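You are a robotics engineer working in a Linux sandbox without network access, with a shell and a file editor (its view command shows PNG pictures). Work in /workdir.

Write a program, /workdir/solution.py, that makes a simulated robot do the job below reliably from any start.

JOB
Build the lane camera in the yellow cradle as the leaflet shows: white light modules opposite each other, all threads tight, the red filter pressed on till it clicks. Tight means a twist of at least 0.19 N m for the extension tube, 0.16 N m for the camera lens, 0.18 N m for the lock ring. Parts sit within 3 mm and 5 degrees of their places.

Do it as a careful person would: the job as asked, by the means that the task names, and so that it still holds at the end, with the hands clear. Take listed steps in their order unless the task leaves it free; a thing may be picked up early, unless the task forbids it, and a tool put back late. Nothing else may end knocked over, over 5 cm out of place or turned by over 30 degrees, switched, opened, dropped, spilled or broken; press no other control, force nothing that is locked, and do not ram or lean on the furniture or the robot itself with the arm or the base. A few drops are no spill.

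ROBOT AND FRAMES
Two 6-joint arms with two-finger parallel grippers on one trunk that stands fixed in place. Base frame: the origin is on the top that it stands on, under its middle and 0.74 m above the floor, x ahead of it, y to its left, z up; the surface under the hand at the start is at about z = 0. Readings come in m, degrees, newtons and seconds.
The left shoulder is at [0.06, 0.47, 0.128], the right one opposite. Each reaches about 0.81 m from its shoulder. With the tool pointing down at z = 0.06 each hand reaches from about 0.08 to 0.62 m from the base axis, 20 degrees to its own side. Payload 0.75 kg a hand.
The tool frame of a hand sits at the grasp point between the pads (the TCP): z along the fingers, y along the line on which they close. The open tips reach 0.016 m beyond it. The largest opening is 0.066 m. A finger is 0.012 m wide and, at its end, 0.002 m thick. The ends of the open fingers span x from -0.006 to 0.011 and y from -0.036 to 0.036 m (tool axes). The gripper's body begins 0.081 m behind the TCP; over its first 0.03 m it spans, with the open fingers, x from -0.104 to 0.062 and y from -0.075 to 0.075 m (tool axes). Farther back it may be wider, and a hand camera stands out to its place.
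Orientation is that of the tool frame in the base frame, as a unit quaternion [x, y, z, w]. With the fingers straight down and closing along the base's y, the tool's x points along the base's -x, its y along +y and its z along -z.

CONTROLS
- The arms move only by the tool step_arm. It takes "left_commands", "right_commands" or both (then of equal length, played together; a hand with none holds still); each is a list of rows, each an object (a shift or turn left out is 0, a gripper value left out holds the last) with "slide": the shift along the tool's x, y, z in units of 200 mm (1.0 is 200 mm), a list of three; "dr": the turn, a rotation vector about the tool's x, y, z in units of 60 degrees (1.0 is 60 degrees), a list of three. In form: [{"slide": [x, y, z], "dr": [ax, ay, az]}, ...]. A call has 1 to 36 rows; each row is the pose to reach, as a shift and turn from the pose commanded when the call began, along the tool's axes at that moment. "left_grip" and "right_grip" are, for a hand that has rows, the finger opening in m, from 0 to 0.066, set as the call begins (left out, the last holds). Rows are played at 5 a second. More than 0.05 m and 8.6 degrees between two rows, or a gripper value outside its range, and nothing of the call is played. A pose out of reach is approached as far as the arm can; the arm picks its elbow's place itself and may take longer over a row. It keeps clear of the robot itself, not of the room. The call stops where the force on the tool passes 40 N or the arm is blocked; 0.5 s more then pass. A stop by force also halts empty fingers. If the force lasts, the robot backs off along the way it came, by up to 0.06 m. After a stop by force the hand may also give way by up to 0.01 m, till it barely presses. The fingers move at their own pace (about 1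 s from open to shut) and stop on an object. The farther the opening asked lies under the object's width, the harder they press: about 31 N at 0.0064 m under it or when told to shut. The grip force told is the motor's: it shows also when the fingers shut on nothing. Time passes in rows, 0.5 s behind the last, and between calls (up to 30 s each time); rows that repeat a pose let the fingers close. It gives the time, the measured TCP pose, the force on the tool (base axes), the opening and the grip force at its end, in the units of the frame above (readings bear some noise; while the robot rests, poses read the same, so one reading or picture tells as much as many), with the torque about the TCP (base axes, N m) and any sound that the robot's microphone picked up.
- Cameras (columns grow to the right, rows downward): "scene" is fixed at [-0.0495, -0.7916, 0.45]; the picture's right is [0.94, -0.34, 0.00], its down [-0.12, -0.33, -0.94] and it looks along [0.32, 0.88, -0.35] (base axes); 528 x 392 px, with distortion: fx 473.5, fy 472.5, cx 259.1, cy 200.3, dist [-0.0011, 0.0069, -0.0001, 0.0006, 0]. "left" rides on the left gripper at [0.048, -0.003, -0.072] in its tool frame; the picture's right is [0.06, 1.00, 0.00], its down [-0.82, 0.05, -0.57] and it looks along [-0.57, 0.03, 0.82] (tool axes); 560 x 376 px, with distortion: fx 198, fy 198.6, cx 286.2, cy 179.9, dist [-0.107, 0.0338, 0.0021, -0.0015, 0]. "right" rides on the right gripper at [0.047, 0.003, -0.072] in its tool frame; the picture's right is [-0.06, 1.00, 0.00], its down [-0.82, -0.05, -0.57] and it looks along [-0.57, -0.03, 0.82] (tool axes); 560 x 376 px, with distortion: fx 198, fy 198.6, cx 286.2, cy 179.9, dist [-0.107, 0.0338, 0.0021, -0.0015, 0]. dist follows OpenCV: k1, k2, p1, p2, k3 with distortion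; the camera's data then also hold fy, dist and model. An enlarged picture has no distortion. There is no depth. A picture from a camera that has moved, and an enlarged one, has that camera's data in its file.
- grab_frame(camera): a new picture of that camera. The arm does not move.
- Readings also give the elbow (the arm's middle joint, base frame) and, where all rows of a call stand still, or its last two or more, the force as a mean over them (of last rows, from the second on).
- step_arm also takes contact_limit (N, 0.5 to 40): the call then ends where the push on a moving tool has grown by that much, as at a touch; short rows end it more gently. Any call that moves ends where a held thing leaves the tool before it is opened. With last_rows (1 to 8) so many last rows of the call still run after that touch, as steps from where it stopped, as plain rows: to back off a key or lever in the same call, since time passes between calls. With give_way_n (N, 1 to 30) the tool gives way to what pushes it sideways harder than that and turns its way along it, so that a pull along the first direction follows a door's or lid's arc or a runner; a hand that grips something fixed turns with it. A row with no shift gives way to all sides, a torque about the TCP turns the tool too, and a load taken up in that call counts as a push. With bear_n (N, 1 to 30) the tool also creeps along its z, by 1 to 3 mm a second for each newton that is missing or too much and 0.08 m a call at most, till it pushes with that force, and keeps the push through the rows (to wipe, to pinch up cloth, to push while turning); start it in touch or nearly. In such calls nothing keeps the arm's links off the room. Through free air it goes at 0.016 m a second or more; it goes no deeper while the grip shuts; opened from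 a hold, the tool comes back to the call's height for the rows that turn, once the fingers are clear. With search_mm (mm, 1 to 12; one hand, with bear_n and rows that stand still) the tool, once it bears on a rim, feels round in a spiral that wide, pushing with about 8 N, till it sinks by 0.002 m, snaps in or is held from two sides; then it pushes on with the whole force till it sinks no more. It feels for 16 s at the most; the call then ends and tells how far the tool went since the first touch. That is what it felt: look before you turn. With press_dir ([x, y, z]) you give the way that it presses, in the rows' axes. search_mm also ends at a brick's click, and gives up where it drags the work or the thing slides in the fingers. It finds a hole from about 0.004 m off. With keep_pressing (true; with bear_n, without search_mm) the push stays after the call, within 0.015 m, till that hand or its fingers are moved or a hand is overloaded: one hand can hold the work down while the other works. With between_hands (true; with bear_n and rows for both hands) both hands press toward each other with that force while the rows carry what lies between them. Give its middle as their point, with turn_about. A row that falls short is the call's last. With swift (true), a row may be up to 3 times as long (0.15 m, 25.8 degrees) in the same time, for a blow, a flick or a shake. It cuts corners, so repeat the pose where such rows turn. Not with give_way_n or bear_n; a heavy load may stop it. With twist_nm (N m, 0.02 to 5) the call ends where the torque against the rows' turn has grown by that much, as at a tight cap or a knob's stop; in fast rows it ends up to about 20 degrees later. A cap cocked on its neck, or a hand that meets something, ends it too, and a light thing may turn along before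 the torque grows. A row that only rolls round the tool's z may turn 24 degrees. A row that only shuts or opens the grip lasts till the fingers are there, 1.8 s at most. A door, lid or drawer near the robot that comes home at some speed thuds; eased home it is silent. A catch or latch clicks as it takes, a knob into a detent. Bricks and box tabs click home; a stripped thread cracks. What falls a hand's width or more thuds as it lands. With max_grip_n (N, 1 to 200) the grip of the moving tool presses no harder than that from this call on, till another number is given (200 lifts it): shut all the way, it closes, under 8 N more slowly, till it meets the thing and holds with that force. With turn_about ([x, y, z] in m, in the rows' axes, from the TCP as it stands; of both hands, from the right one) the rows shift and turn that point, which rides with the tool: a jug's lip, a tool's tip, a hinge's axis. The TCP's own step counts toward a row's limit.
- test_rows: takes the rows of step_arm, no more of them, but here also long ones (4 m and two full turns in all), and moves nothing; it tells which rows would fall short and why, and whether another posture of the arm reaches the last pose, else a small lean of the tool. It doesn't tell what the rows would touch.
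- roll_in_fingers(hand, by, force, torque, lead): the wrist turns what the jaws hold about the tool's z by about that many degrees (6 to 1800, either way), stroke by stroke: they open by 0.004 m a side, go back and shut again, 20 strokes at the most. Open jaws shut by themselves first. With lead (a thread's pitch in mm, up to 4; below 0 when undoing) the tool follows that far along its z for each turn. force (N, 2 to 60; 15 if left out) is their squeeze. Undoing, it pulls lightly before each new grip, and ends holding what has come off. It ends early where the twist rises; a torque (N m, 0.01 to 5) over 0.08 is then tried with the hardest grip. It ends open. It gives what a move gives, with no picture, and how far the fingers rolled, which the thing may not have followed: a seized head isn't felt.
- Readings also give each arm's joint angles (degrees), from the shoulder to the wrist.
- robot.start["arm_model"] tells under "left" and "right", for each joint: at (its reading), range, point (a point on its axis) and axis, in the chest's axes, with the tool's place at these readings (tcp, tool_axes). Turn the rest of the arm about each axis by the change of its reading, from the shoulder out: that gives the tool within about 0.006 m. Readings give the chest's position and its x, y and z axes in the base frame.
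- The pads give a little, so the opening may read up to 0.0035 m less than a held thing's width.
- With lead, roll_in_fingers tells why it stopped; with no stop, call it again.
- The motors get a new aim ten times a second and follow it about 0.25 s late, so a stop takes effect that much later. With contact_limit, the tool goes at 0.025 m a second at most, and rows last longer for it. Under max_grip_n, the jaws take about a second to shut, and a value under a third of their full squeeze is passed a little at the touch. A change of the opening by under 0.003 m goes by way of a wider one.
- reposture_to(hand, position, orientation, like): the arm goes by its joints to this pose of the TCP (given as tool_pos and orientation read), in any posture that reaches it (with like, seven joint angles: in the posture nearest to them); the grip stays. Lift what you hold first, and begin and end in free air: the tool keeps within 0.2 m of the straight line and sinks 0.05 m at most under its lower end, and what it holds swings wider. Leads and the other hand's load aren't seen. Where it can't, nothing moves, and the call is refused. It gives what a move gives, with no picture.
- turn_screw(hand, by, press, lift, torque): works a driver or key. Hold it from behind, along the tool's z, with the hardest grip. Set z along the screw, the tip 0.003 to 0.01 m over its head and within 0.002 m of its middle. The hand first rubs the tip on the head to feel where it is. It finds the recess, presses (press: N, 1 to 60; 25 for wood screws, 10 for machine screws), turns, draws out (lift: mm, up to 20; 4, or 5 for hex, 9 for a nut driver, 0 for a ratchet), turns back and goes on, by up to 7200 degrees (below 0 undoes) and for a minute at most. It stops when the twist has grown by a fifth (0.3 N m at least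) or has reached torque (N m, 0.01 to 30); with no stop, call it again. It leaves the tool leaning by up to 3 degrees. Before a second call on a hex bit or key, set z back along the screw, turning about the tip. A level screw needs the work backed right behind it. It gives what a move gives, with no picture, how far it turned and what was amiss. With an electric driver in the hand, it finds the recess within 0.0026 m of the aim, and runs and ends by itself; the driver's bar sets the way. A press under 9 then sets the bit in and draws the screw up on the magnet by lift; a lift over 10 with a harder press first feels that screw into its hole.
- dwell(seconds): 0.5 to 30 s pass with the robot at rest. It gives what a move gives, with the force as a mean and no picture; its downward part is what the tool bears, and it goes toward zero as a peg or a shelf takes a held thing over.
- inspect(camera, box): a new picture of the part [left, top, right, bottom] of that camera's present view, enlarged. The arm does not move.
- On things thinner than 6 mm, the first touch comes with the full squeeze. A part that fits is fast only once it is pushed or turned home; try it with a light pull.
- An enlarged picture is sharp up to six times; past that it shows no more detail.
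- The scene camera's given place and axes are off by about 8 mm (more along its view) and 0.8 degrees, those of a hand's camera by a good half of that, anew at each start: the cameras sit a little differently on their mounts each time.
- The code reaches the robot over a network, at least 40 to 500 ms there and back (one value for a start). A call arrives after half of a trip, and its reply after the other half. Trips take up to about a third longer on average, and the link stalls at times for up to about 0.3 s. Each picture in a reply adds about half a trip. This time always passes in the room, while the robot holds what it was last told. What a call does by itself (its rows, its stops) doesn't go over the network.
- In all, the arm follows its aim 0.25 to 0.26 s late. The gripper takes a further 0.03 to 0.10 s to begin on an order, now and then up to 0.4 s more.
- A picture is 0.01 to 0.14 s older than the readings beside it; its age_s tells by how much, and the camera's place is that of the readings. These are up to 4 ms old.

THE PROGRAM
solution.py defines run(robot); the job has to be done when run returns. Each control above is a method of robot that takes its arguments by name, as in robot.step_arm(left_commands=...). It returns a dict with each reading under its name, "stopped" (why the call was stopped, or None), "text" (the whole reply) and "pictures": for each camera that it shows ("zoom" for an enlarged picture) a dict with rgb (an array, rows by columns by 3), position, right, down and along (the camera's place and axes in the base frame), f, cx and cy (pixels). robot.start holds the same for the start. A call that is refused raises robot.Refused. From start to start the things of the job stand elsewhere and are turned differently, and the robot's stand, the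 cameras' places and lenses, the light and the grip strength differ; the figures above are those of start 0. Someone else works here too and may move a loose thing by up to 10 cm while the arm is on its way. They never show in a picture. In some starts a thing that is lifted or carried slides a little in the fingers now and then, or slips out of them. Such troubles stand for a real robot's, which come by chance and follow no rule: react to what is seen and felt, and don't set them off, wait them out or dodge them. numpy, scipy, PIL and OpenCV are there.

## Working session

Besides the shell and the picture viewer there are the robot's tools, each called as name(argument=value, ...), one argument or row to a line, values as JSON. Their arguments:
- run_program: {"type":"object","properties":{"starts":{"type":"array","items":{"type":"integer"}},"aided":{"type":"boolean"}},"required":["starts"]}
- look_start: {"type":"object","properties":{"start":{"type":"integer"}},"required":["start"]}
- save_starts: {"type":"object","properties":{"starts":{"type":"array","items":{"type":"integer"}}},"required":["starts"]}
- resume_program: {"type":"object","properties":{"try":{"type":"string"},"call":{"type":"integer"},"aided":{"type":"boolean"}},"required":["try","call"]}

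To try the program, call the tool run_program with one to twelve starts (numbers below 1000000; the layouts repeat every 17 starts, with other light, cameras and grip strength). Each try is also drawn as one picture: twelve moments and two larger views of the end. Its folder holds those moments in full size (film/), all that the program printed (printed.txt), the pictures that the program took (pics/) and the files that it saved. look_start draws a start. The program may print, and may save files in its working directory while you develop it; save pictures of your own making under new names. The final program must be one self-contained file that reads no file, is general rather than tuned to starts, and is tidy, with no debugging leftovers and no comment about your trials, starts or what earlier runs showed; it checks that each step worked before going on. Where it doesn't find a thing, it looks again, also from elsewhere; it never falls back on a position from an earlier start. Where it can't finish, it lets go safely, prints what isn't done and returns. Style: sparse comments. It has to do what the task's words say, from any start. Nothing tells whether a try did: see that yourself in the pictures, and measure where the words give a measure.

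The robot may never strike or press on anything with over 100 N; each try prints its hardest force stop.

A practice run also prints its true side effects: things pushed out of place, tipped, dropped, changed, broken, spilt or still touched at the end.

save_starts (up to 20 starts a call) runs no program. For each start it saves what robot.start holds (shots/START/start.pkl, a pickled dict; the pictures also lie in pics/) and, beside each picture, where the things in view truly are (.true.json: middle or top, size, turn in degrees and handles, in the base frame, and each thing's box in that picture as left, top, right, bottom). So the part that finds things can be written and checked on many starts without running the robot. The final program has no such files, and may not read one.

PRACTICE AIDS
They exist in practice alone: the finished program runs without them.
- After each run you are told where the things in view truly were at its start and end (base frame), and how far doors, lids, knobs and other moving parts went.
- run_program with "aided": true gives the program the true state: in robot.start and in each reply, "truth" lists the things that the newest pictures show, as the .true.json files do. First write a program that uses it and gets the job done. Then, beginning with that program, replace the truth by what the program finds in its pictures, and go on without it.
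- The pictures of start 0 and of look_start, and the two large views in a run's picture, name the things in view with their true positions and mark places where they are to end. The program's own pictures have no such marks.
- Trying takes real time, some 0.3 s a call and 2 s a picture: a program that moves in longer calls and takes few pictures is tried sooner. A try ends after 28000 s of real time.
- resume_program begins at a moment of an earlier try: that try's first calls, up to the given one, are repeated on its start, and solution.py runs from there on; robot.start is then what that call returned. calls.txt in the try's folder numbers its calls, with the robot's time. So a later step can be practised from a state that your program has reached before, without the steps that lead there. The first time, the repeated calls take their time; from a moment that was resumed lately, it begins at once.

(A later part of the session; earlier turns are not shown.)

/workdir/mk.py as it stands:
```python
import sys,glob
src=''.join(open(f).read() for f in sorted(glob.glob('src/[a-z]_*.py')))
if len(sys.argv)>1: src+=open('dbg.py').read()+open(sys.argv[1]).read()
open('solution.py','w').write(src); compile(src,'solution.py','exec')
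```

run_program(
  starts=[238,239,242,243,246,247,249,250],
  aided=true,
)

```text
start 238: the program ran to its end; ended at 1790 s after 842 calls; force stops 0; side effects: none; picture: runs/027_start238/film.png
truly, at the start (base frame, m): camera body middle [0.483, 0.348, 0.026], turned 133.0 degrees; ring light housing middle [0.165, 0.059, 0.014], turned 48.0 degrees; white light module middle [0.241, -0.155, 0.011], turned 133.0 degrees; red light module middle [0.349, -0.285, 0.015], turned 12.0 degrees; red light module middle [0.495, -0.248, 0.011], turned -52.0 degrees; white light module middle [0.427, -0.252, 0.011], turned 177.0 degrees; red light module middle [0.145, -0.22, 0.011], turned 122.0 degrees; red light module middle [0.466, -0.293, 0.011], turned -37.0 degrees; window cover middle [0.364, -0.118, 0.008], turned -109.0 degrees; extension tube middle [0.276, 0.398, 0.012], turned -90.0 degrees; camera lens middle [0.414, 0.133, 0.044], turned 90.0 degrees; lock ring middle [0.139, 0.306, 0.007], turned -162.0 degrees; red filter middle [0.368, 0.388, 0.009], turned -73.0 degrees; optics holder middle [0.32, 0.28, 0.005], turned -90.0 degrees; module holder middle [0.3, -0.26, 0.005], turned -90.0 degrees; leaflet middle [0.584, 0.04, 0.133], turned -91.0 degrees
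truly, at the end (base frame, m): camera body middle [0.31, 0.03, 0.034], turned 0.0 degrees; ring light housing middle [0.311, 0.03, 0.118], turned 64.0 degrees; white light module middle [0.327, 0.065, 0.119], turned 21.0 degrees; red light module middle [0.289, 0.061, 0.119], turned -13.0 degrees; red light module middle [0.273, 0.027, 0.119], turned -152.0 degrees; white light module middle [0.294, -0.004, 0.119], turned -119.0 degrees; red light module middle [0.332, -0.002, 0.119], turned -175.0 degrees; red light module middle [0.349, 0.032, 0.119], turned -38.0 degrees; window cover middle [0.363, -0.119, 0.008], turned -109.0 degrees; extension tube middle [0.31, 0.03, 0.067], turned -130.0 degrees; camera lens middle [0.31, 0.03, 0.117], turned 97.0 degrees; lock ring middle [0.139, 0.306, 0.007], turned -162.0 degrees; red filter middle [0.368, 0.388, 0.009], turned -73.0 degrees; steel nest pin middle [0.246, -0.436, 0.041], turned -90.0 degrees; steel nest pin middle [0.3, -0.436, 0.041], turned -90.0 degrees; steel nest pin middle [0.3, -0.49, 0.041], turned -90.0 degrees
Trying again: drill drop
Trying again: the white light module had tumbled on the housing
Trying again: the red light module is not where it was
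Trying again: drill drop
Trying again: drill drop
Trying again: the red light module had tumbled on the housing
Trying again: no red light module is to be seen
Trying again: drill drop
Trying again: the red light module needs another hold
drill done
cpu 268

start 239: the program ran to its end; ended at 1221 s after 794 calls; force stops 0; side effects: none; picture: runs/027_start239/film.png
truly, at the start (base frame, m): camera body middle [0.203, 0.154, 0.026], turned -50.0 degrees; ring light housing middle [0.091, -0.152, 0.014], turned 83.0 degrees; white light module middle [0.156, -0.344, 0.011], turned 74.0 degrees; red light module middle [0.105, -0.28, 0.011], turned -26.0 degrees; red light module middle [0.174, 0.033, 0.011], turned -110.0 degrees; white light module middle [0.214, -0.065, 0.011], turned 61.0 degrees; red light module middle [0.438, -0.273, 0.011], turned 133.0 degrees; red light module middle [0.378, -0.223, 0.011], turned 132.0 degrees; window cover middle [0.337, -0.109, 0.008], turned -94.0 degrees; extension tube middle [0.378, 0.042, 0.012], turned -160.0 degrees; camera lens middle [0.383, 0.175, 0.044], turned -66.0 degrees; lock ring middle [0.131, -0.024, 0.007], turned -2.0 degrees; red filter middle [0.099, 0.184, 0.009], turned -152.0 degrees; optics holder middle [0.27, 0.28, 0.005], turned -90.0 degrees; leaflet middle [0.543, 0.027, 0.133], turned -92.0 degrees; module holder middle [0.25, -0.26, 0.005], turned -90.0 degrees
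truly, at the end (base frame, m): camera body middle [0.26, 0.03, 0.034], turned -90.0 degrees; ring light housing middle [0.259, 0.03, 0.118], turned -157.0 degrees; white light module middle [0.255, -0.008, 0.119], turned 125.0 degrees; red light module middle [0.29, 0.007, 0.119], turned 41.0 degrees; red light module middle [0.295, 0.046, 0.119], turned -110.0 degrees; white light module middle [0.264, 0.069, 0.119], turned 50.0 degrees; red light module middle [0.224, 0.016, 0.119], turned 143.0 degrees; red light module middle [0.229, 0.053, 0.119], turned 21.0 degrees; window cover middle [0.337, -0.109, 0.008], turned -94.0 degrees; extension tube middle [0.26, 0.03, 0.067], turned -168.0 degrees; camera lens middle [0.26, 0.03, 0.117], turned -59.0 degrees; lock ring middle [0.131, -0.024, 0.007], turned -2.0 degrees; red filter middle [0.099, 0.184, 0.009], turned -152.0 degrees; steel nest pin middle [0.196, -0.436, 0.041], turned -90.0 degrees; steel nest pin middle [0.25, -0.436, 0.041], turned -90.0 degrees; brass datum pin middle [0.304, -0.436, 0.041], turned -90.0 degrees
Trying again: drill drop
Trying again: drill drop
Trying again: the red light module had tumbled on the housing
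Trying again: drill drop
Trying again: the red light module had tumbled on the housing
Trying again: drill drop
drill done
cpu 143

start 242: the program ran to its end; ended at 1402 s after 895 calls; force stops 0; side effects: none; picture: runs/027_start242/film.png
truly, at the start (base frame, m): camera body middle [0.113, 0.184, 0.026], turned 17.0 degrees; ring light housing middle [0.166, -0.075, 0.014], turned -179.0 degrees; white light module middle [0.422, 0.136, 0.011], turned 81.0 degrees; red light module middle [0.427, -0.063, 0.011], turned -65.0 degrees; red light module middle [0.102, 0.109, 0.011], turned 169.0 degrees; white light module middle [0.385, 0.061, 0.011], turned 97.0 degrees; red light module middle [0.399, -0.294, 0.011], turned -141.0 degrees; red light module middle [0.145, -0.165, 0.011], turned 76.0 degrees; window cover middle [0.332, -0.08, 0.008], turned 99.0 degrees; extension tube middle [0.195, 0.107, 0.012], turned -101.0 degrees; camera lens middle [0.226, 0.038, 0.044], turned -82.0 degrees; lock ring middle [0.282, 0.43, 0.007], turned -13.0 degrees; red filter middle [0.566, 0.363, 0.009], turned -48.0 degrees; module holder middle [0.3, -0.21, 0.005], turned -90.0 degrees; optics holder middle [0.32, 0.33, 0.005], turned -90.0 degrees; leaflet middle [0.573, 0.095, 0.133], turned -96.0 degrees
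truly, at the end (base frame, m): camera body middle [0.31, 0.08, 0.034], turned 0.0 degrees; ring light housing middle [0.31, 0.08, 0.118], turned -161.0 degrees; white light module middle [0.338, 0.056, 0.119], turned 104.0 degrees; red light module middle [0.317, 0.119, 0.119], turned 23.0 degrees; red light module middle [0.273, 0.068, 0.119], turned 174.0 degrees; white light module middle [0.281, 0.105, 0.119], turned 162.0 degrees; red light module middle [0.303, 0.043, 0.119], turned 120.0 degrees; window cover middle [0.332, -0.08, 0.008], turned 99.0 degrees; extension tube middle [0.31, 0.08, 0.067], turned -81.0 degrees; camera lens middle [0.31, 0.08, 0.117], turned -120.0 degrees; lock ring middle [0.282, 0.43, 0.007], turned -13.0 degrees; steel nest pin middle [0.246, -0.386, 0.041], turned -90.0 degrees; steel nest pin middle [0.3, -0.44, 0.041], turned -90.0 degrees; steel nest pin middle [0.3, -0.386, 0.041], turned -90.0 degrees; steel nest pin middle [0.246, -0.494, 0.041], turned -90.0 degrees; steel nest pin middle [0.3, -0.494, 0.041], turned -90.0 degrees
Trying again: the white light module has slipped in the fingers
Trying again: drill drop
Trying again: the white light module had tumbled on the housing
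Trying again: the white light module has swung round in the fingers
Trying again: drill drop
Trying again: the red light module had tumbled on the housing
Trying again: drill drop
Trying again: the red light module had tumbled on the housing
Trying again: drill drop
Trying again: the red light module had tumbled on the housing
drill done
cpu 176

start 243: the program ran to its end; ended at 1432 s after 800 calls; force stops 0; side effects: none; picture: runs/027_start243/film.png
truly, at the start (base frame, m): camera body middle [0.385, 0.183, 0.026], turned 22.0 degrees; ring light housing middle [0.142, -0.053, 0.014], turned -91.0 degrees; white light module middle [0.034, -0.109, 0.011], turned 146.0 degrees; red light module middle [0.368, -0.243, 0.011], turned -78.0 degrees; red light module middle [0.109, -0.284, 0.011], turned 135.0 degrees; white light module middle [0.335, 0.098, 0.011], turned 40.0 degrees; red light module middle [0.415, -0.273, 0.011], turned 38.0 degrees; red light module middle [0.261, -0.372, 0.011], turned -171.0 degrees; window cover middle [0.339, -0.101, 0.008], turned -86.0 degrees; extension tube middle [0.252, 0.384, 0.012], turned 104.0 degrees; camera lens middle [0.268, 0.154, 0.044], turned -151.0 degrees; lock ring middle [0.096, 0.115, 0.007], turned -22.0 degrees; red filter middle [0.348, 0.013, 0.009], turned 51.0 degrees; optics holder middle [0.27, 0.28, 0.005], turned -90.0 degrees; module holder middle [0.25, -0.26, 0.005], turned -90.0 degrees; leaflet middle [0.539, 0.03, 0.133], turned -90.0 degrees
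truly, at the end (base frame, m): camera body middle [0.26, 0.03, 0.034], turned 0.0 degrees; ring light housing middle [0.26, 0.031, 0.118], turned -69.0 degrees; white light module middle [0.273, -0.005, 0.119], turned -178.0 degrees; red light module middle [0.283, 0.061, 0.119], turned -104.0 degrees; red light module middle [0.222, 0.036, 0.119], turned 52.0 degrees; white light module middle [0.246, 0.066, 0.119], turned 91.0 degrees; red light module middle [0.236, 0.001, 0.119], turned 68.0 degrees; red light module middle [0.297, 0.025, 0.119], turned 120.0 degrees; window cover middle [0.339, -0.101, 0.008], turned -86.0 degrees; extension tube middle [0.26, 0.03, 0.067], turned 81.0 degrees; camera lens middle [0.26, 0.03, 0.117], turned -144.0 degrees; lock ring middle [0.096, 0.115, 0.007], turned -23.0 degrees; red filter middle [0.415, 0.371, 0.009], turned 81.0 degrees; steel nest pin middle [0.196, -0.436, 0.041], turned -90.0 degrees; steel nest pin middle [0.25, -0.436, 0.041], turned -90.0 degrees; brass datum pin middle [0.304, -0.436, 0.041], turned -90.0 degrees
Trying again: the red filter is not where it was
Trying again: drill drop
Trying again: drill drop
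Trying again: the red light module had tumbled on the housing
Trying again: drill drop
Trying again: no red light module is to be seen
Trying again: drill drop
Trying again: the red light module had tumbled on the housing
drill done
cpu 199

start 246: the program ran to its end; ended at 1314 s after 824 calls; force stops 0; side effects: none; picture: runs/027_start246/film.png
truly, at the start (base frame, m): camera body middle [0.437, 0.057, 0.026], turned 21.0 degrees; ring light housing middle [0.153, 0.167, 0.014], turned 54.0 degrees; white light module middle [0.133, -0.164, 0.011], turned 176.0 degrees; red light module middle [0.377, -0.29, 0.011], turned -80.0 degrees; red light module middle [0.233, 0.019, 0.011], turned 161.0 degrees; white light module middle [0.19, 0.06, 0.011], turned 8.0 degrees; red light module middle [0.176, -0.27, 0.011], turned 163.0 degrees; red light module middle [0.096, -0.084, 0.011], turned -24.0 degrees; window cover middle [0.328, -0.075, 0.008], turned -94.0 degrees; extension tube middle [0.439, 0.239, 0.012], turned 130.0 degrees; camera lens middle [0.229, 0.409, 0.044], turned -148.0 degrees; lock ring middle [0.302, 0.211, 0.007], turned -74.0 degrees; red filter middle [0.301, 0.391, 0.009], turned 95.0 degrees; module holder middle [0.3, -0.21, 0.005], turned -90.0 degrees; optics holder middle [0.32, 0.33, 0.005], turned -90.0 degrees; leaflet middle [0.589, 0.08, 0.133], turned -90.0 degrees
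truly, at the end (base frame, m): camera body middle [0.31, 0.08, 0.034], turned 90.0 degrees; ring light housing middle [0.31, 0.08, 0.118], turned 68.0 degrees; white light module middle [0.286, 0.111, 0.119], turned -161.0 degrees; red light module middle [0.348, 0.086, 0.119], turned 66.0 degrees; red light module middle [0.295, 0.044, 0.119], turned 122.0 degrees; white light module middle [0.334, 0.05, 0.119], turned -126.0 degrees; red light module middle [0.271, 0.074, 0.119], turned 34.0 degrees; red light module middle [0.324, 0.116, 0.119], turned -52.0 degrees; window cover middle [0.328, -0.075, 0.008], turned -94.0 degrees; extension tube middle [0.31, 0.08, 0.067], turned -135.0 degrees; camera lens middle [0.31, 0.08, 0.117], turned -142.0 degrees; lock ring middle [0.302, 0.211, 0.007], turned -74.0 degrees; red filter middle [0.301, 0.391, 0.009], turned 95.0 degrees; steel nest pin middle [0.246, -0.386, 0.041], turned -90.0 degrees; steel nest pin middle [0.3, -0.386, 0.041], turned -90.0 degrees; steel nest pin middle [0.3, -0.44, 0.041], turned -90.0 degrees
Trying again: the white light module is not where it was
Trying again: drill drop
Trying again: the white light module had tumbled on the housing
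Trying again: drill drop
Trying again: drill drop
Trying again: the red light module had tumbled on the housing
Trying again: drill drop
Trying again: the red light module had tumbled on the housing
drill done
cpu 154

start 247: the program ran to its end; ended at 1710 s after 839 calls; force stops 0; side effects: none; picture: runs/027_start247/film.png
truly, at the start (base frame, m): camera body middle [0.404, 0.146, 0.026], turned 34.0 degrees; ring light housing middle [0.144, -0.159, 0.014], turned -48.0 degrees; white light module middle [0.221, -0.052, 0.011], turned -130.0 degrees; red light module middle [0.322, 0.08, 0.011], turned -173.0 degrees; red light module middle [0.434, -0.367, 0.011], turned 172.0 degrees; white light module middle [0.162, -0.34, 0.011], turned 90.0 degrees; red light module middle [0.288, -0.155, 0.011], turned -174.0 degrees; red light module middle [0.508, -0.277, 0.011], turned 50.0 degrees; window cover middle [0.413, -0.154, 0.008], turned -87.0 degrees; extension tube middle [0.311, 0.344, 0.012], turned 47.0 degrees; camera lens middle [0.126, 0.0, 0.044], turned -74.0 degrees; lock ring middle [0.408, 0.022, 0.007], turned -171.0 degrees; red filter middle [0.222, 0.057, 0.009], turned -22.0 degrees; leaflet middle [0.6, 0.0, 0.133], turned -89.0 degrees; optics holder middle [0.32, 0.23, 0.005], turned -90.0 degrees; module holder middle [0.3, -0.31, 0.005], turned -90.0 degrees
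truly, at the end (base frame, m): ring light housing middle [0.31, -0.02, 0.118], turned -62.0 degrees; white light module middle [0.33, 0.013, 0.119], turned -163.0 degrees; red light module middle [0.292, 0.014, 0.119], turned -176.0 degrees; red light module middle [0.349, -0.022, 0.119], turned 26.0 degrees; white light module middle [0.289, -0.052, 0.119], turned 130.0 degrees; red light module middle [0.328, -0.054, 0.119], turned 2.0 degrees; red light module middle [0.272, -0.019, 0.119], turned -139.0 degrees; window cover middle [0.413, -0.154, 0.008], turned -87.0 degrees; camera lens middle [0.31, -0.02, 0.117], turned -55.0 degrees; lock ring middle [0.101, 0.086, 0.007], turned 160.0 degrees; red filter middle [0.222, 0.057, 0.009], turned -22.0 degrees; leaflet middle [0.6, 0.0, 0.133], turned -89.0 degrees; optics holder middle [0.32, 0.23, 0.005], turned -90.0 degrees; module holder middle [0.3, -0.31, 0.005], turned -90.0 degrees; leaflet middle [0.418, 0.655, 0.133], turned -90.0 degrees
Trying again: drill drop
Trying again: drill drop
Trying again: the red light module had tumbled on the housing
Trying again: drill drop
Trying again: the red light module had tumbled on the housing
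Trying again: drill drop
Trying again: the red light module had tumbled on the housing
drill done
cpu 165

start 249: the program ran to its end; ended at 1252 s after 748 calls; force stops 0; side effects: none; picture: runs/027_start249/film.png
truly, at the start (base frame, m): camera body middle [0.427, 0.33, 0.026], turned -176.0 degrees; ring light housing middle [0.143, -0.052, 0.014], turned -33.0 degrees; white light module middle [0.379, -0.015, 0.011], turned -163.0 degrees; red light module middle [0.126, -0.221, 0.011], turned -84.0 degrees; red light module middle [0.351, -0.386, 0.011], turned 135.0 degrees; white light module middle [0.405, 0.058, 0.011], turned -174.0 degrees; red light module middle [0.453, -0.324, 0.011], turned 21.0 degrees; red light module middle [0.072, -0.163, 0.011], turned 98.0 degrees; window cover middle [0.39, -0.176, 0.008], turned -162.0 degrees; extension tube middle [0.295, 0.125, 0.012], turned 138.0 degrees; camera lens middle [0.105, 0.112, 0.044], turned 127.0 degrees; lock ring middle [0.35, 0.35, 0.007], turned -73.0 degrees; red filter middle [0.508, 0.23, 0.009], turned -64.0 degrees; optics holder middle [0.32, 0.23, 0.005], turned -90.0 degrees; module holder middle [0.3, -0.31, 0.005], turned -90.0 degrees; leaflet middle [0.591, -0.03, 0.133], turned -88.0 degrees
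truly, at the end (base frame, m): camera body middle [0.31, -0.02, 0.034], turned -180.0 degrees; ring light housing middle [0.31, -0.02, 0.118], turned -47.0 degrees; white light module middle [0.298, -0.057, 0.119], turned 152.0 degrees; red light module middle [0.348, -0.011, 0.119], turned 0.0 degrees; red light module middle [0.283, 0.009, 0.119], turned -136.0 degrees; white light module middle [0.321, 0.017, 0.119], turned 80.0 degrees; red light module middle [0.336, -0.047, 0.119], turned 153.0 degrees; red light module middle [0.272, -0.028, 0.119], turned 18.0 degrees; window cover middle [0.39, -0.176, 0.008], turned -162.0 degrees; extension tube middle [0.31, -0.02, 0.067], turned 144.0 degrees; camera lens middle [0.31, -0.02, 0.117], turned 90.0 degrees; lock ring middle [0.35, 0.35, 0.007], turned -73.0 degrees; red filter middle [0.508, 0.23, 0.009], turned -64.0 degrees; leaflet middle [0.591, -0.03, 0.133], turned -88.0 degrees; optics holder middle [0.32, 0.23, 0.005], turned -90.0 degrees; leaflet middle [0.418, 0.655, 0.133], turned -90.0 degrees
Trying again: drill drop
Trying again: the white light module had tumbled on the housing
Trying again: drill drop
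Trying again: the red light module had tumbled on the housing
Trying again: the red light module has swung round in the fingers
Trying again: drill drop
Trying again: the red light module had tumbled on the housing
Trying again: drill drop
Trying again: the red light module had tumbled on the housing
drill done
cpu 146

start 250: the program ran to its end; ended at 1647 s after 841 calls; force stops 0; side effects: none; picture: runs/027_start250/film.png
truly, at the start (base frame, m): camera body middle [0.161, 0.093, 0.026], turned 1.0 degrees; ring light housing middle [0.14, -0.034, 0.014], turned 122.0 degrees; white light module middle [0.491, -0.307, 0.011], turned -44.0 degrees; red light module middle [0.276, -0.174, 0.011], turned -154.0 degrees; red light module middle [0.429, -0.21, 0.011], turned -29.0 degrees; red light module middle [0.291, -0.111, 0.011], turned 56.0 degrees; red light module middle [0.203, -0.198, 0.011], turned 67.0 degrees; window cover middle [0.391, -0.098, 0.008], turned 91.0 degrees; extension tube middle [0.076, 0.128, 0.012], turned 91.0 degrees; camera lens middle [0.367, 0.154, 0.044], turned -55.0 degrees; lock ring middle [0.304, 0.402, 0.007], turned 85.0 degrees; red filter middle [0.28, -0.064, 0.009], turned -6.0 degrees; module holder middle [0.3, -0.26, 0.005], turned -90.0 degrees; optics holder middle [0.32, 0.28, 0.005], turned -90.0 degrees; leaflet middle [0.589, 0.058, 0.133], turned -93.0 degrees; brass datum pin middle [0.354, -0.436, 0.041], turned -90.0 degrees
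truly, at the end (base frame, m): camera body middle [0.31, 0.03, 0.034], turned -90.0 degrees; ring light housing middle [0.31, 0.03, 0.118], turned 121.0 degrees; white light module middle [0.329, 0.063, 0.119], turned 93.0 degrees; red light module middle [0.349, 0.03, 0.119], turned -131.0 degrees; red light module middle [0.291, 0.062, 0.119], turned 134.0 degrees; white light module middle [0.291, -0.004, 0.119], turned 1.0 degrees; red light module middle [0.33, -0.004, 0.119], turned -135.0 degrees; red light module middle [0.272, 0.029, 0.119], turned 9.0 degrees; window cover middle [0.391, -0.098, 0.008], turned 91.0 degrees; extension tube middle [0.31, 0.03, 0.067], turned 115.0 degrees; camera lens middle [0.31, 0.03, 0.117], turned -64.0 degrees; lock ring middle [0.304, 0.402, 0.007], turned 85.0 degrees; red filter middle [0.28, -0.064, 0.009], turned -6.0 degrees; steel nest pin middle [0.246, -0.436, 0.041], turned -90.0 degrees; steel nest pin middle [0.3, -0.436, 0.041], turned -90.0 degrees; steel nest pin middle [0.3, -0.49, 0.041], turned -90.0 degrees
Trying again: the camera body has slipped in the fingers
Trying again: drill drop
Trying again: the white light module had tumbled on the housing
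Trying again: drill drop
Trying again: the red light module had tumbled on the housing
Trying again: drill drop
Trying again: the red light module had tumbled on the housing
Trying again: drill drop
Trying again: the red light module had tumbled on the housing
drill done
cpu 176
```

```bash
cd /workdir && python3 mk.py && cp solution.py tmp/solution_v12.py && cp -r src tmp/src_v12; tail -3 runs/027_start242/log.txt | sed 's/  */ /g' | cut -c1-170; for s in 238 243; do echo == $s; grep -E "DRILL drop|FIND_MODULE True|!!!!|PLUCK|SEEK |STUDY|studied" runs/027_start$s/log.txt | sed 's/light module//; s/  */ /g' | cut -c1-120 | grep -B7 -A4 "is to be seen"; done; grep -h SPIN runs/027*/log.txt | awk '{print $2}' | sort -n | uniq -c | tr '\n' ';' | sed 's/  */ /g'
```

```text
t=1402 c894 CHECK_SEAT left red[272.2 70. 110.6] 3
 look 288 l red 0.94 [-0.3 0.7 0.7 0.4 -0.5]; housing 0.77 [ 0.1 0. 0. 0. -0. ]; cradle 0.97; lens 0.69 TRUE [0.273, 0.068] z0.108 yaw174 tilt0
 misfit [0.3 0.8 0.6]
== 238
!!!! insert Retry('drill drop')
 FIND_MODULE True [265.7 23.8 123.5] tilt 44 TRUE [0.27, 0.024] z0.109 yaw-29 tilt46
t=1121 c540 PLUCK TRUE [0.27, 0.024] z0.109 yaw-29 tilt46
!!!! fit_part Retry('the red had tumbled on the housing')
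t=1167 c563 SEEK red[140.5 134.5 6.3]
t=1173 c567 STUDY red
 studied [-0. -0. 10.] -> [ 0. 0. 10.] [131.6 123.2 0. ] TRUE [0.136, 0.124] z0.0 yaw-31 tilt0
!!!! fit_part Retry('no red is to be seen')
t=1297 c636 SEEK red[386.5 -70.9 9.6]
t=1304 c639 STUDY red
 studied [ 8. 6. -0.4] -> [7.9 6.1 0. ] [386.5 -70.5 10.4] TRUE [0.4, -0.063] z-0.004 yaw128 tilt90
t=1390 c685 STUDY red
== 243
t=754 c443 PLUCK TRUE [0.233, 0.006] z0.109 yaw81 tilt36
!!!! fit_part Retry('the red had tumbled on the housing')
DRILL drop [ 1.7 -4.6 19.8]
!!!! insert Retry('drill drop')
t=980 c544 SEEK red[222.4 37.2 144. ]
t=995 c550 STUDY red
 studied [-2.1 9.8 -0.3] -> [-2.5 9.7 0.4] [216.1 163.9 8.7] TRUE [0.214, 0.171] z-0.001 yaw-167 tilt90
!!!! fit_part Retry('no red is to be seen')
t=1193 c663 SEEK red[353.5 183.9 3. ]
t=1200 c667 STUDY red
 studied [ 0. 0. -10.] -> [ 0. 0. -10.] [353.5 184.4 22.5] TRUE [0.353, 0.184] z0.0 yaw-177 tilt180
t=1273 c710 STUDY red
 1 -2; 3 -1; 79 0; 3 1; 1 6;
```

```bash
cd /workdir && export OMP_NUM_THREADS=1 OPENBLAS_NUM_THREADS=1 && python3 mk.py && cmp solution.py tmp/solution_v12.py && echo same && wc solution.py && python3 -m py_compile solution.py && grep -n "open(\|pickle\|imwrite\|truth\|DRILL\|dbg\|debug" solution.py; grep -n "#" solution.py | head -80
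```

```text
same
  2095  13268 103057 solution.py
13:SEEN = 0.45  # the share of a shape's edges that a picture has to show
142:        self.fold, self.dark = fold, dark  # fold is how often it repeats in a turn; 0 if it is round
479:# Sizes in mm: height; the finger tips' height over the foot, half the width held there, and the height that is held
480:# when the part lies; the part that it goes on, its foot's height on that one, how far it slides home, how much of that
481:# it has to be screwed or pressed, and its play.
665:    # Joint offsets, the stand, the camera's mount, and what the rest does not explain nearby.
1145:# A colour that each thing shows, and its least share.
1249:# x, y, z, yaw and pitch of the left tool, from which its camera covers its half of the bench.
1456:TIPPING = (-45, -40, 45, 51)  # pitches towards a lying part's foot, from which the hand can stand it up
1457:SLIDING = spread((1.5, 0.15, 1.5), (0.5, 3, 0.7))  # how a part may move in the fingers between two looks
```

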